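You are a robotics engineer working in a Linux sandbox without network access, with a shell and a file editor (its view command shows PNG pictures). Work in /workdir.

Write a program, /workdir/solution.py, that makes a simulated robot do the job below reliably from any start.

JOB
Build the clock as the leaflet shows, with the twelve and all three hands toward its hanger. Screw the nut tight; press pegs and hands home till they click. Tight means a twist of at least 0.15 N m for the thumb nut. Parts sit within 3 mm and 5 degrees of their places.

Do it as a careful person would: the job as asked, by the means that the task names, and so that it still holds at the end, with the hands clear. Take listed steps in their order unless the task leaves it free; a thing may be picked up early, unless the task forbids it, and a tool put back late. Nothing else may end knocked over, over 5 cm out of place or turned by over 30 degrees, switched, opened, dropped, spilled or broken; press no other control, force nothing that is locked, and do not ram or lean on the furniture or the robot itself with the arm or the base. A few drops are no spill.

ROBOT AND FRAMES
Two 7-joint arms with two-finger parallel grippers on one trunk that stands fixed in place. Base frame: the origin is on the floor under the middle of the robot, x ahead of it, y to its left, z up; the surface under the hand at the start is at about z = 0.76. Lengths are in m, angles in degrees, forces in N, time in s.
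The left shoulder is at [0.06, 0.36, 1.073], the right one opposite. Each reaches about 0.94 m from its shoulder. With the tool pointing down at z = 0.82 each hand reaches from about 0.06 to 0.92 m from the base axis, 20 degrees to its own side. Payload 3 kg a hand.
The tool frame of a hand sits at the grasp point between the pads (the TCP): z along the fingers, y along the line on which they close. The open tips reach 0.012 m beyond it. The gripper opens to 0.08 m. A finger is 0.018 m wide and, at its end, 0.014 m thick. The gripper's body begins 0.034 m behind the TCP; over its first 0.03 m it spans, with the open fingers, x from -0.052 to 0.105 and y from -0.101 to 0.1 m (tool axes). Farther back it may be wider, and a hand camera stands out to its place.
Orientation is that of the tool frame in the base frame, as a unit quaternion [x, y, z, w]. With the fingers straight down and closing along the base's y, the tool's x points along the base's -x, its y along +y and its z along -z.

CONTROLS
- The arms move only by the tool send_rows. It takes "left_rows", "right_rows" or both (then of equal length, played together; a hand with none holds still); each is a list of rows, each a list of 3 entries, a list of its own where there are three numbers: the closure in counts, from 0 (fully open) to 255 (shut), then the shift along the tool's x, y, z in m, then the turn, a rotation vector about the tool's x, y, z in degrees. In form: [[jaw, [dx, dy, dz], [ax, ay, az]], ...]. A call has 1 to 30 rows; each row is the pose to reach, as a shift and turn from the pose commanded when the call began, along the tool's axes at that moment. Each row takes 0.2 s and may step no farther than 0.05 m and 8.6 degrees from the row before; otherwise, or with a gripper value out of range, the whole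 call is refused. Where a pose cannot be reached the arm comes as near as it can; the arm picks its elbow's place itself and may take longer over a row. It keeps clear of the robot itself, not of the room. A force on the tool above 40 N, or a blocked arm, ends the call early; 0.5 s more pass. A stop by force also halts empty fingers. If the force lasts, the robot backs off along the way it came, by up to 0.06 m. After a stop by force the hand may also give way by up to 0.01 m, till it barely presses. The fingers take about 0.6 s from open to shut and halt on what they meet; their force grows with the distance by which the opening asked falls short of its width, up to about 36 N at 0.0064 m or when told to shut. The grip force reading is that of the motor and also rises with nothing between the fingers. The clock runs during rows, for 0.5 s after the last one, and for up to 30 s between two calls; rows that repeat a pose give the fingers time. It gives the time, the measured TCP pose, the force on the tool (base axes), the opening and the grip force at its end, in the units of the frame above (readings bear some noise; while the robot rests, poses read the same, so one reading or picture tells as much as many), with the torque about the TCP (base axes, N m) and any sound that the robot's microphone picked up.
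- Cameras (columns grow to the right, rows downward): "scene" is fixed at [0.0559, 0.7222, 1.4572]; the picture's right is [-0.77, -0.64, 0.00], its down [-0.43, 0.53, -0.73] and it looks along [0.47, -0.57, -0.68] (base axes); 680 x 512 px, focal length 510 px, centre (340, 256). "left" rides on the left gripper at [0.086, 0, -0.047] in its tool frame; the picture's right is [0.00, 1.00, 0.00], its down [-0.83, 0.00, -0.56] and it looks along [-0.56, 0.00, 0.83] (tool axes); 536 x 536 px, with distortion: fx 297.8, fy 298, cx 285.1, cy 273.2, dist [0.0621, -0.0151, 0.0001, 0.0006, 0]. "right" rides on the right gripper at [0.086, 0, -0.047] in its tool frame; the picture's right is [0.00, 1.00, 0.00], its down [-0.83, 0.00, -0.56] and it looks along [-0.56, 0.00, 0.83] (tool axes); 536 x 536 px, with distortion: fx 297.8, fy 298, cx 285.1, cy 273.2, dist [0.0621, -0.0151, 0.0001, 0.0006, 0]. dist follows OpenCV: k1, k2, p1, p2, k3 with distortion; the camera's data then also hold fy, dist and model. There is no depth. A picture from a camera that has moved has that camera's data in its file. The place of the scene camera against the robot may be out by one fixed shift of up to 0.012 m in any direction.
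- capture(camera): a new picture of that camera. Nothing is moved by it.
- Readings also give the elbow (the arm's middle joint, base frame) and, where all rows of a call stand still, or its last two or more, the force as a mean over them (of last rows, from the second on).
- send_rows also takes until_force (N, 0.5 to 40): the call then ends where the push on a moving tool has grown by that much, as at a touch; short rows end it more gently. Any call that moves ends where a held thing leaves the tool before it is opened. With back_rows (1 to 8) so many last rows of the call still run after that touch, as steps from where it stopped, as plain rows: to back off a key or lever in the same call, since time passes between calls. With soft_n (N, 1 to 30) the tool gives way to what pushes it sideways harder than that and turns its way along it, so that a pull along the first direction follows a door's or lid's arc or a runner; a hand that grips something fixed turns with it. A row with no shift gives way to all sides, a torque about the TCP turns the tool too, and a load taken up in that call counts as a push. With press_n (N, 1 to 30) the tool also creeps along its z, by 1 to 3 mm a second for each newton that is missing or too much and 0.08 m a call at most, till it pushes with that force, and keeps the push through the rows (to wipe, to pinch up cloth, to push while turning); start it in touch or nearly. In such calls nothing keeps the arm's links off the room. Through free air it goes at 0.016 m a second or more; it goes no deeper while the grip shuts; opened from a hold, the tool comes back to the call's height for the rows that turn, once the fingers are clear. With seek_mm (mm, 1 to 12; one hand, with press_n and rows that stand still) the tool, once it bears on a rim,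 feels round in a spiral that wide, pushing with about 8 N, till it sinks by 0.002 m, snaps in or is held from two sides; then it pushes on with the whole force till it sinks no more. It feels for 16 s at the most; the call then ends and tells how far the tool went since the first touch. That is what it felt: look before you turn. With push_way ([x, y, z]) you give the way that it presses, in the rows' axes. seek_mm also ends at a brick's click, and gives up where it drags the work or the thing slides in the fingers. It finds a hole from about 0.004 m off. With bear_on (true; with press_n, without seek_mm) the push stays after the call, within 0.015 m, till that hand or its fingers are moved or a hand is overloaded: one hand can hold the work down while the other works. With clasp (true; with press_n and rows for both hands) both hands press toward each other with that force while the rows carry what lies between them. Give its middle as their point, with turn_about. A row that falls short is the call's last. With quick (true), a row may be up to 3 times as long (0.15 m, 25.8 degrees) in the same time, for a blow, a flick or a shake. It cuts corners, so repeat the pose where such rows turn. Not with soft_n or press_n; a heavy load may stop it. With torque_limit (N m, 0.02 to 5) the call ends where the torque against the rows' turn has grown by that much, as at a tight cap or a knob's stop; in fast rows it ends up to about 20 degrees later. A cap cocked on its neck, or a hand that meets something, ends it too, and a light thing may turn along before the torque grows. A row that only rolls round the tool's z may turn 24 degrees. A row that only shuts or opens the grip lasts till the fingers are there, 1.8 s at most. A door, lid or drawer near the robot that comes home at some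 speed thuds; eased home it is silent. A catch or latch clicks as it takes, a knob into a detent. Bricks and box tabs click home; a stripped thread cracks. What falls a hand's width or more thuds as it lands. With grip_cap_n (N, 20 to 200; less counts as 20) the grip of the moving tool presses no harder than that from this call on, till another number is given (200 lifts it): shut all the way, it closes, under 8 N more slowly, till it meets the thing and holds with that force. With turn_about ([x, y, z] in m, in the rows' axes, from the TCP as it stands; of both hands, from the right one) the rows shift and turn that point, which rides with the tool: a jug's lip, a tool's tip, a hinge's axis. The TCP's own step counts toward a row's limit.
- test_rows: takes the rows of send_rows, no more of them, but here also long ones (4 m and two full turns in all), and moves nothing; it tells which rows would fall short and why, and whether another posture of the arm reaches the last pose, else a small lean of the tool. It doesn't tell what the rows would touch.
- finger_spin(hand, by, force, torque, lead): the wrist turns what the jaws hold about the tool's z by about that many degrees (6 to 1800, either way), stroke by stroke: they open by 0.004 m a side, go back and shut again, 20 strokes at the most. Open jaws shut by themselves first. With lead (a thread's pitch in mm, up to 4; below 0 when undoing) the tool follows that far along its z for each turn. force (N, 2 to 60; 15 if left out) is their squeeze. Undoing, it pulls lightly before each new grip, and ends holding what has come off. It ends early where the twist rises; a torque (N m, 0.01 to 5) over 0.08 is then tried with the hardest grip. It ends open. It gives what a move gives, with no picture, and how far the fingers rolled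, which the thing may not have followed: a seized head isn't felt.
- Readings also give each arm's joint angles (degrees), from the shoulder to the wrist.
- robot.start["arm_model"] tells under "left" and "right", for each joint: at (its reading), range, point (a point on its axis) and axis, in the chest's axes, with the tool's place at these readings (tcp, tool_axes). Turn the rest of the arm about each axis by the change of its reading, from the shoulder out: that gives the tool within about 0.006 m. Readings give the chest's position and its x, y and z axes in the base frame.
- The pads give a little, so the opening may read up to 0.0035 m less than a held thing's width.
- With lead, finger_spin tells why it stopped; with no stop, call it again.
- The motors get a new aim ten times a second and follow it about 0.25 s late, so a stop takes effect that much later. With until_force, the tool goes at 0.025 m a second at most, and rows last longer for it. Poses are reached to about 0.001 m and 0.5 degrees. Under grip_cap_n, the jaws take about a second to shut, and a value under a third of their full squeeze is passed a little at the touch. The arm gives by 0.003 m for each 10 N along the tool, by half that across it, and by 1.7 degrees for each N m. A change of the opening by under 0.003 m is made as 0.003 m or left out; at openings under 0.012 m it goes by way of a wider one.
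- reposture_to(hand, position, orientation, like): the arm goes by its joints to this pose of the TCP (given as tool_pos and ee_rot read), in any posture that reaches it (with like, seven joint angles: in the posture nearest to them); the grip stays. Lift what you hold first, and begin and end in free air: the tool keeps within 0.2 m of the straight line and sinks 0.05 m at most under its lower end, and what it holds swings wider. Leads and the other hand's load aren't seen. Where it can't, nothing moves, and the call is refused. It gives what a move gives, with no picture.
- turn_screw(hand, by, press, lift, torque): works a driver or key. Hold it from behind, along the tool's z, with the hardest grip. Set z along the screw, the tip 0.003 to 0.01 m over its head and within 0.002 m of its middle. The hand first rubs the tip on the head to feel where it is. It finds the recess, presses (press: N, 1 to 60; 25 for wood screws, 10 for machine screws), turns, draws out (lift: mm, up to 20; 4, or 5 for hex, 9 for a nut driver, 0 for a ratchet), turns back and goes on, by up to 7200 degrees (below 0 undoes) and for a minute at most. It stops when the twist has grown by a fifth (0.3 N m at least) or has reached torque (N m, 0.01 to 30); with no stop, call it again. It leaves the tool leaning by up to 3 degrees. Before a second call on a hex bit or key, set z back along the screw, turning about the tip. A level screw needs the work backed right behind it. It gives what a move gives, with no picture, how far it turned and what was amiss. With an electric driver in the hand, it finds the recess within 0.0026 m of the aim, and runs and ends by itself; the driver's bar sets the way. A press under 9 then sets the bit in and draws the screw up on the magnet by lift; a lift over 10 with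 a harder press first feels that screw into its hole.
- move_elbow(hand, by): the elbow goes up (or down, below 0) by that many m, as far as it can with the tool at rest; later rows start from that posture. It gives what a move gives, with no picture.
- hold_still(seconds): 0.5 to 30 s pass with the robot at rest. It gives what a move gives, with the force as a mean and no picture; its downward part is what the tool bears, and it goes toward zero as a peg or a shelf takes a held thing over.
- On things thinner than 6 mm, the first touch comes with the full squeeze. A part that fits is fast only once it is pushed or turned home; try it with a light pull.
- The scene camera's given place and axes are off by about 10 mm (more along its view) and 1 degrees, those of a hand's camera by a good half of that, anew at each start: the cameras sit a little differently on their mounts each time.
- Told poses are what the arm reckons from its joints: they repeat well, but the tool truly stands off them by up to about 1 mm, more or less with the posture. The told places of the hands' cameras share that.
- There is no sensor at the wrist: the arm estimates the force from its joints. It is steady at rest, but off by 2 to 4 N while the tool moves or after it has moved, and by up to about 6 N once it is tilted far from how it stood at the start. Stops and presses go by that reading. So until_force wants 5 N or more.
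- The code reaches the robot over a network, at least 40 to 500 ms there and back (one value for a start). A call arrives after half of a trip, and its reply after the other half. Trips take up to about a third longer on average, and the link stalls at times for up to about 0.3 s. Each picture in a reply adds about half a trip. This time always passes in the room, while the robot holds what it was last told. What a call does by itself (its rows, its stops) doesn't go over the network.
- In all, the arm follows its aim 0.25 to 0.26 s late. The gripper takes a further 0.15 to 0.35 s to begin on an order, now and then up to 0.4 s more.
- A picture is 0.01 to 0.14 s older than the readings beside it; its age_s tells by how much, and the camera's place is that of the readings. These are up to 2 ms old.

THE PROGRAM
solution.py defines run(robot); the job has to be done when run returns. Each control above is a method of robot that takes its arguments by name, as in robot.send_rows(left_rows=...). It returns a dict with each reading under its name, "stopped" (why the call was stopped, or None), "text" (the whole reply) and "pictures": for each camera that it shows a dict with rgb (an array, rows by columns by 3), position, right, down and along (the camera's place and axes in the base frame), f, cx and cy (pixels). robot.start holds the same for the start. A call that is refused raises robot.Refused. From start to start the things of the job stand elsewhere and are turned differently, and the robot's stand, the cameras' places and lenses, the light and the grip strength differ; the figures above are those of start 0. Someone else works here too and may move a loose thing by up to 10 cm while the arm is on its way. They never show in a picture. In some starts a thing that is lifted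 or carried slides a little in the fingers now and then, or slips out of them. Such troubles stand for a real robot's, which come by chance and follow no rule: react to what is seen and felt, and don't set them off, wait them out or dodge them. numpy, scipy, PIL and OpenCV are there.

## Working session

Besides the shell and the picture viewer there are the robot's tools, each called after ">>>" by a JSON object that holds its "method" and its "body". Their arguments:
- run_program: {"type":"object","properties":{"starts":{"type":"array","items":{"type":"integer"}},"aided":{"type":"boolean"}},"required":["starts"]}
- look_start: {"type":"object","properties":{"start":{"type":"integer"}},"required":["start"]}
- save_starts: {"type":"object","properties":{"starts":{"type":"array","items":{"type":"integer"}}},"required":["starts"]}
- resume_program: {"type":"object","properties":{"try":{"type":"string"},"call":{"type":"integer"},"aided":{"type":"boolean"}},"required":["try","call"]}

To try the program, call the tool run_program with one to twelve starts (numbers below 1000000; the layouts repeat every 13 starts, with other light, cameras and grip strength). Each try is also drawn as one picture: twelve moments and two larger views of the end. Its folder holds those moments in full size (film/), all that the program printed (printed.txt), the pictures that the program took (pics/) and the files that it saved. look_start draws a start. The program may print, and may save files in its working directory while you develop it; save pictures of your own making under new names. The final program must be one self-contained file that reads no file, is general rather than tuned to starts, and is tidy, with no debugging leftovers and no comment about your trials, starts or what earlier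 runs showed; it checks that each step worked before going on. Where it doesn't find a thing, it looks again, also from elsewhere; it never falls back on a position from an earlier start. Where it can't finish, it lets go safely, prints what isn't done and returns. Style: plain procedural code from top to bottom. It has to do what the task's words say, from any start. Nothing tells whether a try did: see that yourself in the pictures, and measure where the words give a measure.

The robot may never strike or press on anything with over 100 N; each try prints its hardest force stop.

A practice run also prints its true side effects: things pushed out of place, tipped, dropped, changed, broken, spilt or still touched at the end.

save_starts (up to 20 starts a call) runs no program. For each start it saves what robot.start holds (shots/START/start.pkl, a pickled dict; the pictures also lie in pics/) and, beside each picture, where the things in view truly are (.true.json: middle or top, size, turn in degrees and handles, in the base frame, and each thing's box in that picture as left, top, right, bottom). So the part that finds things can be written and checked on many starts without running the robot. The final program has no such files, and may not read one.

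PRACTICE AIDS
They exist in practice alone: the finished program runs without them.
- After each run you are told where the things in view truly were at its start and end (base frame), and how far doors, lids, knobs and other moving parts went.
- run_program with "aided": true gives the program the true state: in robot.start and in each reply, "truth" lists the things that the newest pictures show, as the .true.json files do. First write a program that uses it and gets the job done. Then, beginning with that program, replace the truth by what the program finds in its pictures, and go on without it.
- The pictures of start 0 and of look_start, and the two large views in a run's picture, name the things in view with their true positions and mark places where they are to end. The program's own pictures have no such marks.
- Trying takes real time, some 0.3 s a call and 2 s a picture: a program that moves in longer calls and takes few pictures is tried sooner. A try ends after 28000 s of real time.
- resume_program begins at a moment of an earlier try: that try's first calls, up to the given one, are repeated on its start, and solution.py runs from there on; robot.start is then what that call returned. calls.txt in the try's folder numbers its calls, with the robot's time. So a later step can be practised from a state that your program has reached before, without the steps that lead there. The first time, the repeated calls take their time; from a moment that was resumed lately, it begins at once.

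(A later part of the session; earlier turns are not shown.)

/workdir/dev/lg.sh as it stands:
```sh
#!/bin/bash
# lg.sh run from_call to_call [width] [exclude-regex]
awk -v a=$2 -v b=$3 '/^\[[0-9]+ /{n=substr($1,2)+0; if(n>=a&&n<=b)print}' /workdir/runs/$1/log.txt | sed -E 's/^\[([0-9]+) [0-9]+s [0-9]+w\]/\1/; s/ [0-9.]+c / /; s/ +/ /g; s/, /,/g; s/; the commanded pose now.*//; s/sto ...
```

```bash
cd /workdir/dev; ./lg.sh 039_start147 638 655 200 'prior|plan_grip' | head -14;  echo; ./lg.sh 039_start147 677 700 200 'prior|plan_grip'| head -12; echo; grep -n "hour hand b\|press_n': 2[28]\|turn_to\|press_from" ../runs/039_start139/log.txt | tail -22 | head -12| cut -c1-230; grep -h "press_n': 2[28]" ../runs/039_*/log.txt | grep -E "gap 0.01[13]" | sed -E 's/.*(left|right) \{//; s/ +/ /g' | cut -c1-110
```

```text
638 locate_shaft v132 False [0.4193 0.0001 0.7696]
638 seen_on_shaft v132 hour hand b[-59.8,225.7,64.5] up1.00 hd1.7
643 right {uf7} [0.4202,0.0012,0.8502] F [-0.2,-0.6,0.0] gap 0.0088 ["TOUCH r9
644 right {'press_n': 28} [0.4201,0.0009,0.8488] F [-6.7,-6.5,26.9] gap 0.0088 ['heard: snap']
645 press_from_above v133 right True
649 locate_shaft v135 True [0.4201 0.0003 0.7693]
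649 seen_on_shaft v135 hour hand b[-59.1,225.6,63.8] up1.00 hd2.1
649 attempt v135 ==== press_hand hour hand True
650 step_aside v135 right True
652 look_again v136 minute hand b[-125.0,-20.6,4.5] up1.00 hd-89.9 q0.91 n1
655 look_again v137 minute hand b[-124.9,-20.3,4.5] up1.00 hd-90.0 q0.90 n2

677 locate_shaft v142 True [0.4215 0.0002 0.7691]
677 seen_on_shaft v142 minute hand b[-58.0,225.4,75.4] up0.99 hd-1.8
686 turn_to_hanger v143 left None
690 locate_shaft v145 True [0.4214 0.0002 0.7691]
690 seen_on_shaft v145 minute hand b[-58.1,225.4,75.5] up0.99 hd1.2
695 left {uf7} [0.4224,-0.0,0.86] F [0.7,1.8,0.3] gap 0.0084 ["TOUCH r7
696 left {'press_n': 28} [0.4222,-0.0001,0.8585] F [-4.7,7.2,26.4] gap 0.0084 ['heard: snap']
697 press_from_above v146 left True

281:[475 818s 1663w]     send_rows left {'press_n': 22} [0.5072, 0.0651, 0.8184] F [-1.2, 3.9, 23.5] gap 0.0128 ['heard: snap']
306:[516 883s 1793w]     send_rows right {'press_n': 22} [0.5084, 0.1403, 0.8213] F [-5.0, -3.2, 21.0] gap 0.0125 ['heard: snap']
330:[555 938s 1917w]     send_rows right {'press_n': 22} [0.5366, 0.1655, 0.818] F [-4.8, -2.7, 22.0] gap 0.0128 ['heard: snap']
356:[597 996s 2067w]     send_rows right {'press_n': 22} [0.606, 0.1608, 0.8185] F [-2.7, -2.1, 21.3] gap 0.0128 ['heard: snap']
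376:[630 1040s 2181w]     send_rows left {'press_n': 22} [0.6336, 0.1348, 0.8189] F [-1.8, 1.8, 21.6] gap 0.0128 ['heard: snap']
380:[635 1051s 2201w] look_again v127 0.2c hour hand b[-125.0, 84.7, 4.5] up1.00 hd-89.9 q0.92 n1
382:[638 1054s 2206w] look_again v128 0.7c hour hand b[-125.0, 84.5, 4.5] up1.00 hd-89.9 q0.90 n2
385:[645 1064s 2224w]   prior right hold[0.0, 0.0, 9.0] ax[ 0. -0. -1.] hour hand b[-60.9, 225.2, 107.9] up1.00 hd0.0
386:[645 1064s 2224w] see_load v129 0.0c right hold[0.2, -0.0, 7.0] ax[ 0.  0. -1.] hour hand b[-60.7, 225.2, 109.9] up1.00 hd0.4
388:[649 1067s 2231w]   prior right hold[0.2, -0.0, 7.0] ax[ 0.  0. -1.] hour hand b[-61.2, 225.1, 107.1] up1.00 hd-0.0
389:[649 1067s 2231w] see_load v131 0.0c right hold[0.2, 0.0, 6.7] ax[ 0.  0. -1.] hour hand b[-61.1, 225.0, 107.4] up1.00 hd-0.2
392:[654 1077s 2269w]     send_rows right {'press_n': 22} [0.5704, 0.1014, 0.8393] F [-6.9, -5.7, 22.6] gap 0.0133 []
'press_n': 22} [0.574, 0.0994, 0.8401] F [-5.6, -4.8, 21.6] gap 0.0134 ['heard: snap']
'press_n': 22} [0.5697, 0.0991, 0.8491] F [2.9, 0.5, 22.4] gap 0.0134 ['heard: snap']
'press_n': 22} [0.569, 0.0988, 0.8586] F [-6.1, 6.8, 22.1] gap 0.0117 ['heard: snap']
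'press_n': 22} [0.6344, 0.0619, 0.8177] F [-6.3, 1.6, 22.3] gap 0.013 []
'press_n': 22} [0.5093, 0.1338, 0.8176] F [-7.0, 3.3, 19.9] gap 0.013 ['heard: snap']
'press_n': 22} [0.5398, 0.1612, 0.818] F [-4.3, 3.0, 22.5] gap 0.013 []
'press_n': 22} [0.5377, 0.1616, 0.8192] F [-4.7, 4.4, 21.2] gap 0.013 []
'press_n': 22} [0.635, 0.1364, 0.8188] F [-3.1, -5.0, 21.6] gap 0.013 ['heard: snap']
'press_n': 22} [0.5719, 0.0993, 0.8394] F [-2.9, -5.1, 22.1] gap 0.0134 ['heard: snap']
'press_n': 22} [0.5718, 0.1001, 0.8494] F [-3.9, -5.6, 22.0] gap 0.0134 []
'press_n': 22} [0.5713, 0.0997, 0.858] F [-6.8, 4.3, 23.4] gap 0.0118 []
'press_n': 22} [0.5704, 0.1014, 0.8393] F [-6.9, -5.7, 22.6] gap 0.0133 []
'press_n': 22} [0.5709, 0.1013, 0.8489] F [-3.7, -3.0, 22.4] gap 0.0134 []
'press_n': 22} [0.5716, 0.0995, 0.8588] F [-0.4, 1.7, 21.7] gap 0.0118 []
'press_n': 22} [0.5205, 0.0496, 0.8409] F [-5.0, -9.3, 22.0] gap 0.0133 ['heard: snap']
'press_n': 22} [0.5199, 0.0496, 0.8505] F [-7.2, -6.8, 22.6] gap 0.0133 ['heard: snap']
'press_n': 22} [0.5203, 0.0489, 0.8587] F [-2.7, 4.7, 20.5] gap 0.0118 ['heard: snap']
'press_n': 22} [0.5713, 0.1008, 0.841] F [-7.3, -7.4, 22.1] gap 0.0132 ['heard: snap']
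'press_n': 22} [0.5716, 0.1008, 0.8501] F [-7.0, -5.6, 21.3] gap 0.0132 ['heard: snap']
'press_n': 22} [0.5719, 0.1001, 0.8593] F [-9.1, 5.1, 19.5] gap 0.0115 ['heard: snap']
'press_n': 22} [0.4235, 0.0995, 0.8409] F [-3.9, -8.8, 21.8] gap 0.0132 ['heard: snap']
'press_n': 22} [0.4213, 0.0988, 0.8509] F [-4.5, 5.7, 23.2] gap 0.0132 ['heard: snap']
'press_n': 22} [0.5734, 0.0995, 0.8395] F [-7.9, -6.0, 22.1] gap 0.0133 ['heard: snap']
'press_n': 22} [0.5731, 0.0999, 0.8492] F [-5.9, -4.3, 21.6] gap 0.0133 ['heard: snap']
'press_n': 22} [0.5729, 0.0988, 0.8595] F [-6.8, 5.2, 22.2] gap 0.0116 ['heard: snap, snap']
'press_n': 22} [0.5736, 0.0501, 0.8412] F [-6.6, 3.8, 21.5] gap 0.0131 ['heard: snap']
'press_n': 22} [0.5706, 0.0495, 0.8508] F [-5.2, -2.4, 19.9] gap 0.0131 ['heard: snap']
'press_n': 22} [0.5707, 0.1004, 0.843] F [-5.3, -5.4, 21.6] gap 0.013 ['heard: snap']
'press_n': 22} [0.5701, 0.1004, 0.8491] F [-4.8, -3.9, 21.6] gap 0.0132 ['heard: snap']
'press_n': 22} [0.5735, 0.0989, 0.8589] F [-10.6, 5.5, 23.4] gap 0.0118 ['heard: snap']
'press_n': 22} [0.4208, 0.0, 0.8391] F [-2.0, -0.4, 0.3] gap 0.0134 ['stopped in row 3 (right hand): the force
'press_n': 22} [0.4212, 0.0001, 0.8496] F [0.0, 1.1, 2.6] gap 0.0134 ['stopped in row 3 (left hand): the force
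'press_n': 22} [0.4216, -0.0005, 0.8586] F [-4.9, 6.1, 22.9] gap 0.0119 ['heard: snap']
'press_n': 22} [0.5723, 0.0998, 0.8394] F [-6.9, -7.8, 19.3] gap 0.0134 ['heard: snap']
'press_n': 22} [0.5717, 0.1003, 0.8492] F [-4.7, -5.9, 22.1] gap 0.0134 ['heard: snap']
'press_n': 22} [0.5724, 0.1003, 0.859] F [-6.5, 3.8, 21.3] gap 0.0118 ['heard: snap']
```

```bash
cd /workdir/dev; ls; cat build.sh; wc -l src/*.py; ls ../runs | tail -20
```

```text
build.sh
cal1.py
cal2.py
debug.py
e1.py
e10.py
e11.py
e12.py
e13.py
e14.py
e15.py
e16.py
e17.py
e18.py
e19.py
e2.py
e20.py
e21.py
e3.py
e4.py
e5.py
e6.py
e7.py
e8.py
e9.py
ed.py
geo.py
kin.py
lg.sh
lib0.py
lib1.py
mont.py
off.py
src
sv.py
t1.py
t10.py
t11.py
t12.py
t13.py
t14.py
t15.py
t16.py
t17.py
t18.py
t19.py
t2.py
t20.py
t21.py
t22.py
t23.py
t24.py
t25.py
t26.py
t27.py
t28.py
t29.py
t29s.py
t30.py
t31.py
t32.py
t33.py
t5.py
t6.py
t7.py
t8.py
t9.py
v.py
x1.py
x2.py
x3.py
x3a.py
x4.py
x5.py
x6.py
x7.py
x8.py
xr.py
#!/bin/bash
# build.sh [extra.py]  -> debug build;  build.sh final -> final build
cd /workdir
if [ "$1" = final ]; then cat dev/src/*.py > solution.py; else cat dev/src/*.py dev/debug.py $1 > solution.py; fi
python -m pyflakes solution.py 2>/dev/null; python -m py_compile solution.py && wc -l solution.py
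   215 src/a_base.py
   151 src/b_camera.py
   138 src/c_shapes.py
   341 src/d_room.py
   470 src/e_find.py
   524 src/f_grip.py
   538 src/g_steps.py
  2377 total
037_start126
037_start127
037_start128
037_start129
037_start130
037_start135
037_start136
038_start130
039_start137
039_start138
039_start139
039_start140
039_start141
039_start142
039_start143
039_start144
039_start145
039_start146
039_start147
039_start148
```

```bash
cd /workdir/dev; cat src/a_base.py src/b_camera.py
```

```text
"""Build the wall clock of the leaflet with two arms and their hand cameras.

Lengths are in metres, angles in degrees and forces in newtons. A pose is a position ("at") and
a rotation matrix ("axes") in the base frame. The board frame has its origin on the work mat,
under the middle of the peg tray.
"""
import cv2
import numpy as np
from numpy.linalg import norm
from scipy import ndimage
from scipy.optimize import least_squares
from scipy.spatial.transform import Rotation

X, Y, Z = np.eye(3)
ARMS = ('right', 'left')
OTHER = {'left': 'right', 'right': 'left'}
SIDE = {'left': 1, 'right': -1}

FINGER_TIP = 0.012      # how far the tips reach beyond the TCP
FULL_OPENING = 0.08
TOUCH = 7               # force that ends a guarded move

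robot_state = {}        # the robot, its newest readings and its arm model
arms = {}               # for each arm: commanded pose, jaw, camera calibration, load
board = {}              # the board frame and what is known of the clock
parts = []              # the loose parts as they were last seen


class Setback(Exception):
    """A step went wrong in a way that another attempt may put right."""


# ---------------------------------------------------------------- geometry

def unit(vector):
    return vector / norm(vector)


def turn(axis, degrees):
    return cv2.Rodrigues(np.radians(degrees) * np.asarray(axis, float))[0]


def rotation_vector(axes):
    return Rotation.from_matrix(axes).as_rotvec(degrees=True)


def attitude(yaw, pitch=0, roll=0):
    """Tool axes. All zero: fingers down, camera toward the robot. Pitch lifts the camera."""
    return turn(Z, yaw) @ np.diag([-1., 1., -1.]) @ turn(Y, pitch) @ turn(X, roll)


def align(start, end):
    """The least rotation that takes one direction into another."""
    axis = np.cross(start, end)
    if norm(axis) < 1e-9:
        return np.eye(3) if start @ end > 0 else turn(X, 180)
    return turn(unit(axis), angle_between(start, end))


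def angle_between(first, second):
    return np.degrees(np.arccos(np.clip(unit(first) @ unit(second), -1, 1)))


def heading(vector):
    return np.degrees(np.arctan2(vector[1], vector[0]))


def wrap(degrees, period=360):
    return (degrees + period / 2) % period - period / 2


def level(vector):
    return vector * [1, 1, 0]


def at_height(point, height):
    """The point straight above or below, so high over the mat."""
    return np.array([point[0], point[1], board['at'][2] + height])


def from_board(x, y, z):
    return board['at'] + board['axes'] @ [x, y, z]


def to_board(points):
    return (points - board['at']) @ board['axes']


def grid_points(xs, ys, zs):
    return np.stack(np.meshgrid(xs, ys, zs), -1).reshape(-1, 3)


# ---------------------------------------------------------------- readings and kinematics

def call(control, **arguments):
    robot = robot_state['robot']
    try:
        reply = getattr(robot, control)(**arguments)
    except robot.Refused as refusal:
        raise Setback(f'{control} was refused: {refusal}') from None
    robot_state['readings'].update(reply)
    robot_state['clicks'] += any(word in line for line in reply.get('text', '').splitlines()
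                                 if line.startswith('heard') for word in ('snap', 'click'))
    return reply


def reading(arm, name):
    return np.array(robot_state['readings'][f'{arm}_{name}'])


def tool_pose(arm):
    return reading(arm, 'tool_pos'), Rotation.from_quat(reading(arm, 'ee_rot')).as_matrix()


def forward(arm, joints):
    """The tool pose for these joint angles, with a point on each joint's axis and that axis."""
    model = robot_state['model'][arm]
    rotation, shift = robot_state['chest_axes'], robot_state['chest_at']
    points, axes = [], []
    for point, axis, rest, angle in zip(model['point'], model['axis'], model['at'], joints):
        points.append(rotation @ point + shift)
        axes.append(rotation @ axis)
        step = turn(axes[-1], angle - rest)
        rotation, shift = step @ rotation, step @ (shift - points[-1]) + points[-1]
    tool_axes = rotation @ np.transpose(model['tool_axes'])
    return rotation @ model['tcp'] + shift, tool_axes, np.array(points), np.array(axes)


def refine_joints(arm, joints, at, axes):
    """Joint angles near the given ones that reach the pose, the third joint held; or None."""
    joints = np.array(joints, float)
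    free = [0, 1, 3, 4, 5, 6]
    for _ in range(25):
        tool_at, tool_axes, points, joint_axes = forward(arm, joints)
        error = np.r_[at - tool_at, 0.3 * cv2.Rodrigues(axes @ tool_axes.T)[0].ravel()]
        if np.abs(error).max() < 3e-4:
            return joints
        slopes = np.r_[np.cross(joint_axes, tool_at - points).T, 0.3 * joint_axes.T][:, free]
        step = np.degrees(np.linalg.solve(slopes.T @ slopes + 1e-4 * np.eye(6), slopes.T @ error))
        joints[free] += step * min(1, 20 / np.abs(step).max())
    return None


def within_range(arm, joints, spare=4):
    low, high = np.transpose(robot_state['model'][arm]['range'])
    return joints is not None and bool(np.all((joints > low + spare) & (joints < high - spare)))


def solve_joints(arm, at, axes, swing=0):
    """The elbow-up posture for a pose, with the third joint at `swing`; None if out of reach."""
    shoulder = forward(arm, robot_state['model'][arm]['at'])[2][0]
    bearing = heading(at - shoulder)
    lean = rotation_vector(align(-Z, axes[:, 2]))
    upright = align(axes[:, 2], -Z) @ axes
    roll = -SIDE[arm] * (bearing - heading(-upright[:, 0]))
    joints = np.array([-SIDE[arm] * bearing, 20, 0, 130, 0, 30, wrap(roll + 45) - 45])
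    easy = shoulder + 0.5 * unit(level(at - shoulder)) + (at[2] - shoulder[2]) * Z
    for share in np.linspace(0, 1, 3 + int(norm(lean) / 25)):
        joints[2] = swing * share
        joints = refine_joints(arm, joints, easy + share * (at - easy), turn(lean, share) @ upright)
        if joints is None:
            return None
    joints[6] = wrap(joints[6] + 45) - 45
    return joints if within_range(arm, joints) else None


# ---------------------------------------------------------------- short moves

def jaw_count(opening):
    return int(round(255 * (1 - opening / FULL_OPENING)))


def adopt_pose(arm):
    """Take the measured pose for the commanded one, as after a stop or a press."""
    arms[arm]['at'], arms[arm]['axes'] = tool_pose(arm)


def move(arm, at, axes=None, opening=None, step=0.04, **limits):
    """Move the tool in a straight line. Returns the robot's reply."""
    state = arms[arm]
    if opening is not None:
        state['jaw'] = jaw_count(opening)
    if axes is not None:
        state['aim'] = axes
    shift = state['axes'].T @ (at - state['at'])
    spin = rotation_vector(state['axes'].T @ state['aim'])
    count = int(np.clip(np.ceil(max(norm(shift) / step, norm(spin) / 8)), 1, 30))
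    rows = [[state['jaw'], (shift * k / count).tolist(), (spin * k / count).tolist()]
            for k in range(1, count + 1)]
    reply = call('send_rows', **{f'{arm}_rows': rows}, **limits)
    adopt_pose(arm)
    if not reply['stopped'] and norm(state['at'] - at) < 0.003:
        state['at'], state['axes'] = at, state['aim']
    return reply


def stand(arm, count=1, **limits):
    """Send rows that keep the pose, for the fingers or for a press."""
    rows = [[arms[arm]['jaw'], [0, 0, 0], [0, 0, 0]]] * count
    reply = call('send_rows', **{f'{arm}_rows': rows}, **limits)
    if reply['stopped'] or 'press_n' in limits:
        adopt_pose(arm)
    return reply


def set_opening(arm, opening):
    """Open or shut the fingers. Returns the gap that they then have."""
    arms[arm]['jaw'] = jaw_count(opening)
    stand(arm)
    return float(reading(arm, 'finger_gap'))


def back_off(arm, distance):
    """Draw the tool back along its own axis."""
    return move(arm, arms[arm]['at'] - distance * arms[arm]['aim'][:, 2])


# ---------------------------------------------------------------- cameras

CAMERA_AT = np.array([0.086, 0, -0.047])


def told_axes(picture):
    left, _, right = np.linalg.svd(np.transpose([picture['right'], picture['down'], picture['along']]))
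    return left @ right


def look(arm):
    """Take a picture with this arm's camera. Its told place also gives the settled tool pose."""
    state = arms[arm]
    picture = call('capture', camera=arm)['pictures'][arm]
    state['axes'] = told_axes(picture) @ state['mount'].T
    state['at'] = picture['position'] - state['axes'] @ CAMERA_AT - state['offset']
    view = {'arm': arm, 'at': state['at'], 'axes': state['axes'],
            'rgb': cv2.GaussianBlur(picture['rgb'].astype(np.float32), (0, 0), 0.7),
            'focal': np.array([picture['f'], picture.get('fy', picture['f'])]),
            'centre': np.array([picture['cx'], picture['cy']]),
            'warp': np.array(picture.get('dist', np.zeros(5))),
            'gap': float(reading(arm, 'finger_gap'))}
    view['open'] = beside_fingers(view)
    return view


def camera_pose(view, calibration=None):
    """Where the camera was; the calibration is a shift and a turn from its told mount."""
    state = arms[view['arm']]
    calibration = state['calibration'] if calibration is None else calibration
    return (view['at'] + view['axes'] @ (CAMERA_AT + calibration[:3]),
            view['axes'] @ turn(calibration[3:], 1) @ state['mount'])


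def project(view, points, calibration=None):
    eye, axes = camera_pose(view, calibration)
    local = (points - eye) @ axes
    depth = np.maximum(local[..., 2], 1e-3)
    x, y = np.clip(local[..., 0] / depth, -1.5, 1.5), np.clip(local[..., 1] / depth, -1.5, 1.5)
    k1, k2, p1, p2, k3 = view['warp']
    r2 = x * x + y * y
    radial = 1 + r2 * (k1 + r2 * (k2 + r2 * k3))
    bent = np.stack([x * radial + 2 * p1 * x * y + p2 * (r2 + 2 * x * x),
                     y * radial + p1 * (r2 + 2 * y * y) + 2 * p2 * x * y], -1)
    return bent * view['focal'] + view['centre']


def beside_fingers(view):
    """A mask of the picture that is 0 where the gripper's own fingers are."""
    mask = np.ones(view['rgb'].shape[:2], np.uint8)
    inner = view['gap'] / 2
    pad = grid_points([-0.0095, 0.0095], [inner, inner + 0.016], [-0.014, 0.012])
    knuckle = np.r_[grid_points([-0.012, 0.012], [inner + 0.004, inner + 0.019], [-0.004]),
                    grid_points([-0.016, 0.016], [inner + 0.002, inner + 0.034], [-0.034, -0.06])]
    for side in (-1, 1):
        for piece in (pad, knuckle):
            corners = project(view, view['at'] + (piece * [1, side, 1]) @ view['axes'].T)
            cv2.fillConvexPoly(mask, cv2.convexHull(np.round(corners).astype(np.int32)), 0)
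    return mask


def sample(view, points):
    """White-balanced colours at a grid of points, and whether each point is in sight."""
    pixels = project(view, points).astype(np.float32)
    colours = cv2.remap(view['rgb'], pixels, None, cv2.INTER_LINEAR, borderMode=cv2.BORDER_REPLICATE)
    seen = cv2.remap(view['open'], pixels, None, cv2.INTER_NEAREST) > 0
    return colours * arms[view['arm']]['balance'], seen


def plane_points(centre, axes, half, step):
    """A grid in the plane of the first two axes: rows run along the first one."""
    rows, columns = (np.arange(-round(h / step), round(h / step) + 1) * step
                     for h in np.broadcast_to(half, 2))
    return centre + rows[:, None, None] * axes[:, 0] + columns[None, :, None] * axes[:, 1]


def tints(colours):
    """Log brightness, and how much redder than green and greener than blue."""
    red, green, blue = np.moveaxis(np.log(colours + 8), -1, 0)
    return green, red - green, green - blue


def ramp(values, low, high):
    return np.clip((values - low) / (high - low), 0, 1)


def disc(radius):
    size = 2 * int(round(radius)) + 1
    return cv2.getStructuringElement(cv2.MORPH_ELLIPSE, (size, size))


def colour_mask(colours, seen, colour, step):
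    """How much each sample looks like a part of this colour, from 0 to 1."""
    light, redness, yellowness = tints(colours)
    if colour == 'gold':
        mask = ramp(yellowness - np.abs(redness), 0.1, 0.42) * ramp(colours[..., 0] - colours[..., 2], 12, 28)
    elif colour == 'red':
        mask = ramp(redness - 1.5 * np.abs(yellowness), 0.17, 0.5)
    elif colour == 'blue':
        mask = ramp(-yellowness, 0.25, 0.55)
    elif colour == 'not white':
        # The white may lie in shadow, so an edge is judged against the light beside it.
        blue = colours[..., 2] / np.percentile(colours[..., 2][seen], 85)
        core = ((blue < 0.3) | (np.maximum(redness, yellowness) > 0.45)).astype(np.uint8)
        core = cv2.morphologyEx(core, cv2.MORPH_OPEN, disc(0.0012 / step))
        beside = np.maximum(cv2.dilate(blue, disc(0.0012 / step)), 0.42)
        mask = np.where(cv2.dilate(core, disc(0.0006 / step)), ramp(blue / beside, 0.95, 0.3), 0)
        mask = np.maximum(mask, cv2.erode(core, disc(0.0006 / step)))
    else:
        # Shadows are dark too, but they keep the mat's green.
        size = 2 * int(0.017 / step) + 1
        shade = cv2.morphologyEx(light, cv2.MORPH_CLOSE, np.ones((size, size), np.uint8)) - light
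        not_green = cv2.GaussianBlur(np.clip(redness - yellowness, -0.1, 0.15), (0, 0), 1)
        mask = (ramp(shade * (1 + 4 * not_green), 0.5, 1) * ramp(redness + yellowness, 0.4, 0.25)
                * ramp(-yellowness, 0.45, 0.3))
    mask = (mask * seen).astype(np.float32)
    if colour != 'black':
        # A glint has no colour, but lies between coloured sides.
        bridged = cv2.morphologyEx(mask, cv2.MORPH_CLOSE, disc(0.0025 / step))
        mask = np.where(colours.max(-1) > 215, bridged, mask)
    return mask


def fill_holes(mask):
    solid = mask > 0.5
    return np.where(ndimage.binary_erosion(ndimage.binary_fill_holes(solid), iterations=2), 1, mask)


def blobs(mask, points, smallest, largest, step):
    """The middles of the round blobs in a mask whose diameter lies in this range."""
    count, labels, stats, _ = cv2.connectedComponentsWithStats(mask.astype(np.uint8))
    found = []
    for label in range(1, count):
        diameter = 2 * np.sqrt(stats[label, cv2.CC_STAT_AREA] / np.pi) * step
        span = stats[label, 2:4].max() * step
        if smallest < diameter < largest and span < 1.15 * diameter + step:
            found.append(points[labels == label].mean(0))
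    return found


def dark_spots(view, centre, axes, half):
    """The peg holes that show in a light, flat face."""
    step = 0.0004
    points = plane_points(centre, axes, half, step)
    colours, seen = sample(view, points)
    light = colours.mean(-1)
    size = 2 * int(0.008 / step) + 1
    face = cv2.morphologyEx(light, cv2.MORPH_CLOSE, np.ones((size, size), np.uint8))
    return blobs((light < 0.63 * face) | ~seen, points, 0.004, 0.0085, step)
```

```bash
cd /workdir/dev; cat src/c_shapes.py src/d_room.py
```

```text
# ---------------------------------------------------------------- outlines of the parts

def lathe(*profile):
    """A convex body of revolution about z, from (radius, height) pairs in millimetres."""
    around = np.linspace(0, 2 * np.pi, 20, endpoint=False)
    return np.concatenate([np.c_[r * np.cos(around), r * np.sin(around), np.full(20, z)]
                           for r, z in profile]) / 1000


def blade(height, *profile):
    """A flat, convex strip along x, from (distance, half width) pairs in millimetres."""
    return np.array([[x, side * half, height + rise] for x, half in profile
                     for side in (-1, 1) for rise in (0, 1)]) / 1000


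# Each part's frame lies in the middle of its head or hub: z is up on the clock, x along a blade.
PEG_HEAD = lathe((7, -6), (7, 3), (4.5, 6))
PEG_CAP = lathe((7, 3), (4.5, 6))        # an upright peg's sides look dark
PEG = [PEG_HEAD, lathe((3, -6), (3, -12), (2, -13))]
HUB = lathe((7.5, -4.5), (7.5, 4.5))
WHITE_STEP = lathe((2.8, 59), (2.8, 69))        # on the shaft; it hides the gold behind it
KINDS = {
    'rubber washer': {'colour': 'black', 'width': 0.026, 'height': 0.003,
                      'shape': [lathe((13, -1.5), (13, 1.5))]},
    'brass washer': {'colour': 'gold', 'width': 0.024, 'height': 0.002,
                     'shape': [lathe((12, -1), (12, 1))]},
    'nut': {'colour': 'gold', 'width': 0.027, 'height': 0.009,
            'shape': [lathe((13, -4.5), (13, 4.5))]},
    'red peg': {'colour': 'red', 'width': 0.014, 'height': 0.012, 'shape': PEG},
    'gold peg': {'colour': 'gold', 'width': 0.014, 'height': 0.012, 'shape': PEG},
    'hour hand': {'colour': 'black', 'width': 0.015, 'height': 0.009,
                  'shape': [HUB, blade(-4.5, (0, 2), (30, 1.8)),
                            blade(-4.5, (26, 1.5), (36, 5.5), (50, 0))]},
    'minute hand': {'colour': 'black', 'width': 0.015, 'height': 0.009,
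                    'shape': [HUB, blade(-4.5, (0, 2), (50, 1.6)),
                              blade(-4.5, (45, 1.5), (58, 4), (80, 0))]},
    'second hand': {'colour': 'red', 'width': 0.013, 'height': 0.010,
                    'shape': [lathe((6.5, -5), (6.5, 3), (3, 5)), blade(-5, (0, 2), (70, 1.3), (84, 0))]},
    'dial': {'colour': 'blue', 'width': 0.042, 'height': 0.010,
             'shape': [lathe((21, -5), (21, 5)), lathe((95, -13), (95, -5))]},
}
POINTERS = ('hour hand', 'minute hand', 'second hand')
LOOK_ALIKES = {'nut': 'brass washer', 'brass washer': 'nut',
               'hour hand': 'minute hand', 'minute hand': 'hour hand',
               'red peg': 'second hand', 'second hand': 'red peg'}
STEM_WIDTH, PEG_LENGTH, PEG_TIP = 0.006, 0.019, 0.013
# How high over the mat the middle of each part sits on the shaft.
SEATS = {'rubber washer': 0.0275, 'dial': 0.042, 'brass washer': 0.048, 'nut': 0.053,
         'hour hand': 0.063, 'minute hand': 0.073, 'second hand': 0.083}
# A blurred edge shows in a mask as this power of the share that the part fills.
EDGE_POWER = {'gold': 2.7, 'red': 2.3, 'black': 1.2, 'not white': 1}


def reach_of(shape):
    return max(norm(piece, axis=1).max() for piece in shape)


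def make_patch(view, centre, colour, half, step):
    """The colour mask round a point, as a small pinhole camera aimed at that point sees it."""
    eye, camera_axes = camera_pose(view)
    distance = norm(centre - eye)
    along = (centre - eye) / distance
    right = unit(np.cross(camera_axes[:, 1], along))
    down = np.cross(along, right)
    points = plane_points(centre, np.c_[down, right], half, step)
    colours, seen = sample(view, points)
    mask = fill_holes(colour_mask(colours, seen, colour, step))
    seen &= ~hidden(eye, points, centre, colour)
    grain = max(distance / view['focal'][0], 0.0005)
    blur = max(0.7, 0.8 * grain / step)
    return {'eye': eye, 'axes': np.c_[right, down, along], 'scale': distance / step, 'step': step,
            'mask': mask * seen, 'seen': seen,
            'response': np.linspace(0, 1, 256, dtype=np.float32) ** EDGE_POWER[colour],
            'blur': cv2.getGaussianKernel(2 * int(2.5 * blur + 0.5) + 1, blur),
            'weight': float(0.5 * np.sqrt(step * 0.0005) / grain)}


def silhouette(patch, shape, at, axes):
    """The mask that a shape in this pose would give."""
    size, fine = len(patch['mask']), 2
    canvas = np.zeros((size * fine, size * fine), np.uint8)
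    for piece in shape:
        local = (piece @ axes.T + at - patch['eye']) @ patch['axes']
        pixels = local[:, :2] / local[:, 2:] * patch['scale'] * fine + (size * fine - 1) / 2
        hull = cv2.convexHull(np.round(16 * pixels).astype(np.int32))
        cv2.fillConvexPoly(canvas, hull, 0 if piece is WHITE_STEP else 255, shift=4)
    drawn = cv2.resize(canvas, (size, size), interpolation=cv2.INTER_AREA)
    drawn = cv2.sepFilter2D(drawn, -1, patch['blur'], patch['blur'])
    return cv2.LUT(drawn, patch['response']) * patch['seen']


def mismatch(patches, shape, at, axes):
    return np.concatenate([(silhouette(patch, shape, at, axes) - patch['mask']).ravel() * patch['weight']
                           for patch in patches])


def overlap(patches, shape, at, axes):
    """How well the masks agree with a pose close to its outline, from 0 to 1."""
    both = either = 1e-9
    for patch in patches:
        drawn = silhouette(patch, shape, at, axes)
        near = cv2.dilate((drawn > 0.2).astype(np.uint8), disc(0.003 / patch['step']))
        both += np.minimum(drawn, patch['mask']).sum() * patch['weight']
        either += (np.maximum(drawn, patch['mask']) * near).sum() * patch['weight']
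    return both / either if either > 1 else 0


def fit_pose(patches, shape, at, axes, slack, frame=np.eye(3), rounds=8):
    """Move a shape till it matches the patches. Returns its pose and what is left unexplained.

    `slack` tells how far it may be from the given pose: three shifts and three turns along the
    axes of `frame`. Where it is 0 the pose is held.
    """
    slack = np.array(slack, float)
    free = np.flatnonzero(slack)
    probes = np.repeat([patches[0]['step'], np.degrees(patches[0]['step'] / reach_of(shape))], 3)

    def pose(change):
        return at + frame @ change[:3], turn(frame @ change[3:], 1) @ axes

    def residuals(change):
        return np.r_[mismatch(patches, shape, *pose(change)), change[free] / slack[free]]

    change = np.zeros(6)
    left = residuals(change)
    for _ in range(rounds):
        slopes = np.array([residuals(change + probe / 2) - residuals(change - probe / 2)
                           for probe in np.diag(probes)[free]])
        step = np.zeros(6)
        step[free] = -np.linalg.solve(slopes @ slopes.T, slopes @ left) * probes[free]
        share, tried = min(((k, residuals(change + k * step)) for k in (0.5, 1, 2.5)),
                           key=lambda option: option[1] @ option[1])
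        if tried @ tried > left @ left - 0.02:
            break
        change, left = change + share * step, tried
    return (*pose(change), float(left @ left))


# ---------------------------------------------------------------- what stands in the way

TABLE_HEIGHT = 0.76
# Heights over the mat, and outlines in the board frame as (x, y, half length, half width, radius).
TABLE_TOP, TRAY_TOP, POST_TOP, CASE_RIM, DIAL_FACE = -0.009, 0.010, 0.009, 0.029, 0.037
HANGER_TOP, MOVEMENT_TOP, DIAL_HUB_TOP, THREAD_TOP, SHAFT_TOP = 0.026, 0.026, 0.047, 0.059, 0.083
TABLE_EDGE, TABLE_END, MAT_EDGE = -0.228, -0.388, -0.21
TABLE = (TABLE_EDGE + 1, TABLE_END + 1, 1, 1, 0)
MAT = (MAT_EDGE + 0.165, 0.225, 0.165, 0.42, 0)
TRAY = (0, 0, 0.0625, 0.085, 0)
POSTS = ((0.015, -0.145), (-0.045, -0.145))
WALL = (0, -1.43, 2, 1, 0)
SHELF = (0.78, 0.69, 0.5, 1, 0)     # the back of the table, where tall things stand
FURNITURE_LEEWAY = -0.02            # wall, shelf and leaflet are reckoned this much too large
DIAL_RADIUS, HOLE_RING = 0.095, 0.072
TRAY_HOLES = grid_points([-0.044, 0, 0.044], [-0.066, -0.022, 0.022, 0.066], [0])
DIAL_HOLES = np.array([turn(Z, -30 * hour) @ X * HOLE_RING for hour in range(12)])
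DIAL_RIM = np.array([turn(Z, bearing) @ X * 0.0915 for bearing in range(0, 360, 6)])


def post(point, radius, top, margin):
    """An upright cylinder round a point, as a solid: outline, top and the room to leave it."""
    return (*to_board(point)[:2], 0, 0, radius, top, margin)


def height_of(point):
    return to_board(point)[..., 2]


def supports(target=None):
    """The solids on which a part can lie. A leaning dial counts at its highest, unless it is to be gripped."""
    solids = [(*TABLE, TABLE_TOP, 0.0008), (*MAT, 0, 0.0008), (*TRAY, TRAY_TOP, 0.0012)]
    if 'face' in board:
        solids.append(post(board['face'], DIAL_RADIUS, DIAL_FACE, 0.0008))
    for part in parts:
        if part['kind'] == 'dial':
            rise = DIAL_RADIUS * norm(part['axes'][:2, 2]) * (-1 if part is target else 1)
            solids.append(post(part['at'], DIAL_RADIUS, height_of(part['at']) - 0.005 + rise, 0.0012))
    return solids


def part_solids(part, with_body=True):
    kind, at, axes = KINDS[part['kind']], part['at'], part['axes']
    upright = abs(axes[2, 2]) > 0.8
    solids = []
    if with_body:
        radius = kind['width'] / 2 + (0 if upright else 0.0015)
        top = height_of(at) + (kind['height'] if upright else kind['width']) / 2
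        solids.append(post(at, radius, top, 0.001))
        if 'peg' in part['kind']:
            stem = at - 0.0105 * axes[:, 2]
            solids.append(post(stem, 0.004, height_of(stem) + 0.003, 0.001))
    if part['kind'] in POINTERS:
        for distance in np.r_[0.01, 0.014, 0.018, np.arange(0.024, reach_of(kind['shape']), 0.007)]:
            spot, half = at + axes @ [distance, 0, 0.0005 - kind['height'] / 2], 0.002 if distance < 0.02 else 0.004
            solids.append(post(spot, half, height_of(spot) + (0.0005 if upright else half), 0.0008))
    return solids


def obstacles(target=None):
    """All solids on the board but for the body of the part that is to be gripped."""
    shaft = board['shaft']
    solids = supports(target) + [(*spot, 0, 0, 0.006, POST_TOP + 0.008, 0.001) for spot in POSTS]
    solids += [post(shaft, 0.092, CASE_RIM, 0.003), post(shaft, 0.012, SHAFT_TOP, 0.005)]
    x, y, _ = to_board(shaft)
    for dx, dy in ((0.1, 0), (-0.1, 0), (0, 0.1), (0, -0.1)):       # the chocks round the case
        solids.append((x + dx, y + dy, 0.007 if dx else 0.03, 0.007 if dy else 0.03, 0, HANGER_TOP, 0.003))
    solids.append(post(shaft + 0.113 * board['hanger'], 0.019, HANGER_TOP, 0.002))
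    if 'face' in board:
        solids.append(post(shaft, 0.021, THREAD_TOP, 0.002))
        solids += [post(hole_at(hour), 0.007, DIAL_FACE + 0.012, 0.0015) for hour in board['pegs']]
    for part in parts:
        solids += part_solids(part, part is not target)
    return np.array(solids)


def hole_at(hour):
    return board['face'] + turn(Z, board['twelve']) @ DIAL_HOLES[hour % 12]


def outline_distance(local, solids):
    """For each point of the board frame and each solid, the level distance from its outline."""
    solids = np.asarray(solids)
    beyond = np.abs(local[..., None, :2] - solids[:, :2]) - solids[:, 2:4]
    return norm(np.maximum(beyond, 0), axis=-1) + np.minimum(beyond.max(-1), 0) - solids[:, 4]


def clearances(points, solids):
    """For each solid, the room that is left between it and the nearest of the points."""
    local = to_board(points)
    gaps = np.maximum(outline_distance(local, solids), local[:, 2:] - solids[:, 5])
    return gaps.min(0) - solids[:, 6]


def room_to_furniture(points, radii=0):
    """The least distance from the wall, the back of the table and the leaflet's sloping stand."""
    local = to_board(points)
    x, y, z = local.T
    wall, shelf = outline_distance(local, [WALL, SHELF]).T
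    leaflet = np.max([0.085 - y, 0.81 * (0.15 - x) + 0.58 * (z - TABLE_TOP), z - 0.27], axis=0)
    return np.min(np.min([wall - 0.02, np.maximum(shelf, z - 0.3), leaflet], axis=0) - radii)


def ground_height(point):
    solids = np.array(supports())
    under = outline_distance(to_board(point), solids) < 0
    return solids[under, 5].max(initial=TABLE_TOP)


def rays_to_height(eye, points, height):
    """Where the lines of sight through these points come down to a height over the mat."""
    drop = np.maximum(height_of(eye) - height_of(points), 1e-6)
    return eye + (points - eye) * ((height_of(eye) - height) / drop)[..., None]


def on_hanger(eye, points):
    """Which lines of sight end on the brass hanger."""
    on_plate, on_dial = (level(rays_to_height(eye, points, top) - board['shaft']) for top in (HANGER_TOP, DIAL_FACE))
    along, aside = on_plate @ board['hanger'], on_plate @ np.cross(Z, board['hanger'])
    covered = ('face' in board) & (norm(on_dial, axis=-1) < DIAL_RADIUS - 0.001)
    return (np.abs(along - 0.11) < 0.022) & (np.abs(aside) < 0.015) & ~covered


def hidden(eye, points, centre, colour):
    """Which lines of sight tell nothing about a part at `centre`."""
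    screens = [post(board['shaft'], 0.093, CASE_RIM, 0)] + supports()[2:]
    blocked = np.zeros(points.shape[:-1], bool)
    for solid in screens:
        if solid[5] > height_of(centre) and outline_distance(to_board(centre), [solid])[0] > -0.003:
            on_top = to_board(rays_to_height(eye, points, solid[5]))
            blocked |= outline_distance(on_top, [solid])[..., 0] < 0
    if colour == 'gold':
        blocked |= on_hanger(eye, points)
    if colour == 'black':
        blocked |= outline_distance(to_board(rays_to_height(eye, points, TABLE_TOP)), [TABLE])[..., 0] > 0.002
    return blocked


def gripper_points(opening):
    """Points all over the gripper, in the tool frame."""
    inner = opening / 2
    finger = np.r_[grid_points(np.linspace(-0.009, 0.009, 5), inner + np.linspace(0, 0.014, 4), [0.012]),
                   grid_points([-0.009, 0, 0.009], [inner, inner + 0.015], [0.004, -0.004]),
                   grid_points([-0.011, 0, 0.011], [inner + 0.012, inner + 0.022], [-0.016]),
                   grid_points([-0.012, 0, 0.012], [inner + 0.03], [-0.028])]
    return np.r_[finger, finger * [1, -1, 1],
                 grid_points(np.linspace(-0.032, 0.032, 5), np.linspace(-0.101, 0.101, 13), [-0.034]),
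                 grid_points([-0.032, 0.032], [-0.101, 0.101], [-0.09]),
                 grid_points([-0.052], np.linspace(-0.04, 0.04, 5), [-0.06, -0.095]),
                 grid_points([0.07, 0.088, 0.105], [-0.016, 0, 0.016], [-0.03])]


def carried_points(arm):
    """Points on the gripper as it stands and on its load, in the tool frame."""
    points = gripper_points(max(float(reading(arm, 'finger_gap')), 0.02))
    load = arms[arm]['load']
    if load:
        outline = np.concatenate(KINDS[load['kind']]['shape'])
        points = np.r_[points, outline @ load['axes'].T + load['at']]
    return points


def arm_balls(arm, joints):
    """Middles and radii of balls that fill the arm from the shoulder to the fingers."""
    at, axes, points, _ = forward(arm, joints)
    flange = at - 0.2 * axes[:, 2]
    links = np.r_[np.linspace(points[0], points[2], 4), np.linspace(points[3], points[4], 6), [flange]]
    hand = np.array([[0, 0, -0.13], [0, -0.065, -0.07], [0, 0, -0.07], [0, 0.065, -0.07],
                     [0.086, 0, -0.047], [0, 0, -0.01]])
    return (np.r_[links, hand @ axes.T + at],
            np.r_[[0.08] * 6, [0.07] * 5, 0.055, 0.045, 0.05, 0.045, 0.025, 0.03])


def room_for_links(arm, joints):
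    middles, radii = arm_balls(arm, joints)
    return room_to_furniture(middles[:12], radii[:12]) if 'at' in board else 1


def room_between(arm, joints, other_joints):
    (mine, my_radii), (its, its_radii) = arm_balls(arm, joints), arm_balls(OTHER[arm], other_joints)
    return np.min(norm(mine[:, None] - its, axis=2) - my_radii[:, None] - its_radii)


# ---------------------------------------------------------------- long moves

def posture_for(arm, at, axes, swings=(0, -25, 25)):
    """A posture for the pose that keeps the arm's links off the furniture, or None."""
    for swing in swings:
        joints = solve_joints(arm, at, axes, swing)
        if joints is not None and room_for_links(arm, joints) > 0:
            return joints
    return None


def joint_path(stops):
    path = [stops[0]]
    for start, end in zip(stops, stops[1:]):
        path += list(np.linspace(start, end, 3 + int(np.abs(end - start).max() / 5))[1:])
    return path


def keeps_room(rooms, wanted):
    """Whether a path has the wanted room all along, or about as much as its ends have."""
    return min(rooms) > min(wanted, rooms[0] - 0.002, rooms[-1] - 0.002)


def clear_of_things(arm, path):
    points = carried_points(arm)
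    solids = obstacles() if 'at' in board else None
    rooms = []
    for joints in path:
        at, axes, _, _ = forward(arm, joints)
        placed = points @ axes.T + at
        if solids is None:
            rooms.append(placed[:, 2].min() - 0.95)
        else:
            rooms.append(min(clearances(placed, solids).min(), room_to_furniture(placed),
                             room_for_links(arm, joints)))
    return keeps_room(rooms, 0.018)


def clear_of_arm(arm, path, other_joints, wanted=0.05):
    rooms = [room_between(arm, joints, other_joints) for joints in path]
    return min(rooms) > min(wanted, rooms[0] - 0.002)


def routes(arm, goal):
    """Lists of postures that lead to the goal clear of all things, the shortest first."""
    start = reading(arm, 'joint angles')

    def raised(joints, rise):
        at, axes, _, _ = forward(arm, joints)
        inward = -0.4 * rise * unit(level(at - forward(arm, joints)[2][0])) * (joints[3] < 100)
        return refine_joints(arm, joints, at + rise * Z + inward, axes)

    options = [[]]
    for rise in (0.05, 0.12, 0.25):
        above_start, above_goal = raised(start, rise), raised(goal, rise)
        options += [[above_goal], [above_start], [above_start, above_goal]]
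    rest = rest_postures(arm)[0]
    options += [[rest], [raised(start, 0.05), rest, raised(goal, 0.05)]]
    for stops in options:
        if all(within_range(arm, stop, 1) for stop in stops):
            path = joint_path([start, *stops, goal])
            if clear_of_things(arm, path):
                yield [*stops, goal], path


def check_load(reply):
    """Raise a setback if a part has left the fingers of either hand."""
    for arm in ARMS:
        load = arms[arm]['load']
        if load and ('left the tool' in (reply['stopped'] or '')
                     or reading(arm, 'finger_gap') < min(load['width'] - 0.0035, 0.7 * load['width'])):
            arms[arm]['load'] = None
            raise Setback(f'the {load["kind"]} slipped out of the fingers')


def follow(arm, stops):
    """Go from posture to posture. A way that the robot refuses is tried in shorter pieces."""
    for joints in stops:
        at, axes, _, _ = forward(arm, joints)
        try:
            reply = call('reposture_to', hand=arm, position=at.tolist(), like=joints.tolist(),
                         orientation=Rotation.from_matrix(axes).as_quat().tolist())
        except Setback:
            start = reading(arm, 'joint angles')
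            if np.abs(joints - start).max() > 12:
                follow(arm, [(start + joints) / 2, joints])
                continue
            reply = move(arm, at, axes, step=0.02)
        adopt_pose(arm)
        arms[arm]['aim'] = arms[arm]['axes']
        check_load(reply)
        if reply['stopped'] or norm(arms[arm]['at'] - at) > 0.01:
            raise Setback(f'the {arm} arm did not get where it was sent')


def rest_postures(arm):
    spots = ([0.42, 0.36, 1.06], [0.42, 0.39, 1.22], [0.36, 0.39, 1.42], [0.3, 0.62, 1.2])
    return [solve_joints(arm, spot * np.array([1, SIDE[arm], 1]), attitude(0)) for spot in spots]


def step_aside(arm, goal):
    """Move an arm to a resting posture, if there is a way past the other one."""
    for stops, path in routes(arm, goal):
        if clear_of_arm(arm, path, reading(OTHER[arm], 'joint angles')):
            follow(arm, stops)
            return True
    return False


def make_room(arm, path, wanted):
    """See to it that the other arm is clear of this arm's path. Returns whether it is."""
    other = OTHER[arm]
    if clear_of_arm(arm, path, reading(other, 'joint angles'), wanted):
        return True
    nearest = rest_postures(other)[0]
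    return any(clear_of_arm(arm, path, rest, wanted)
               and (step_aside(other, rest) or step_aside(other, nearest) and step_aside(other, rest))
               for rest in rest_postures(other))


def go_if_free(arm, joints, axes, company=False):
    """Go through free air to a posture. The other arm makes room, unless its company is wanted."""
    for wanted in (0.01,) if company else (0.05, 0.025):
        for stops, path in routes(arm, joints):
            if (clear_of_arm(arm, path, reading(OTHER[arm], 'joint angles'), wanted) if company
                    else make_room(arm, path, wanted)):
                follow(arm, stops)
                arms[arm]['aim'] = axes
                return True
    board['blocked'].append((arm, forward(arm, joints)[0]))
    return False


def travel(arm, joints, axes, company=False):
    if not go_if_free(arm, joints, axes, company):
        raise Setback(f'there is no free way for the {arm} arm')


def reach_in(arm, at):
    """A guarded move along the tool's axis. Returns by how much it falls short.

    The force readings are rough, so a stop counts only if it comes again.
    """
    for _ in range(3):
        stopped = move(arm, at, step=0.005, until_force=TOUCH)['stopped']
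        missing = (at - arms[arm]['at']) @ arms[arm]['aim'][:, 2] if stopped else 0
        if missing < 0.003:
            break
    return missing


def carry(arm, at, **limits):
    """A straight move that must end with the load still in the fingers."""
    reply = move(arm, at, **limits)
    check_load(reply)
    return reply
```

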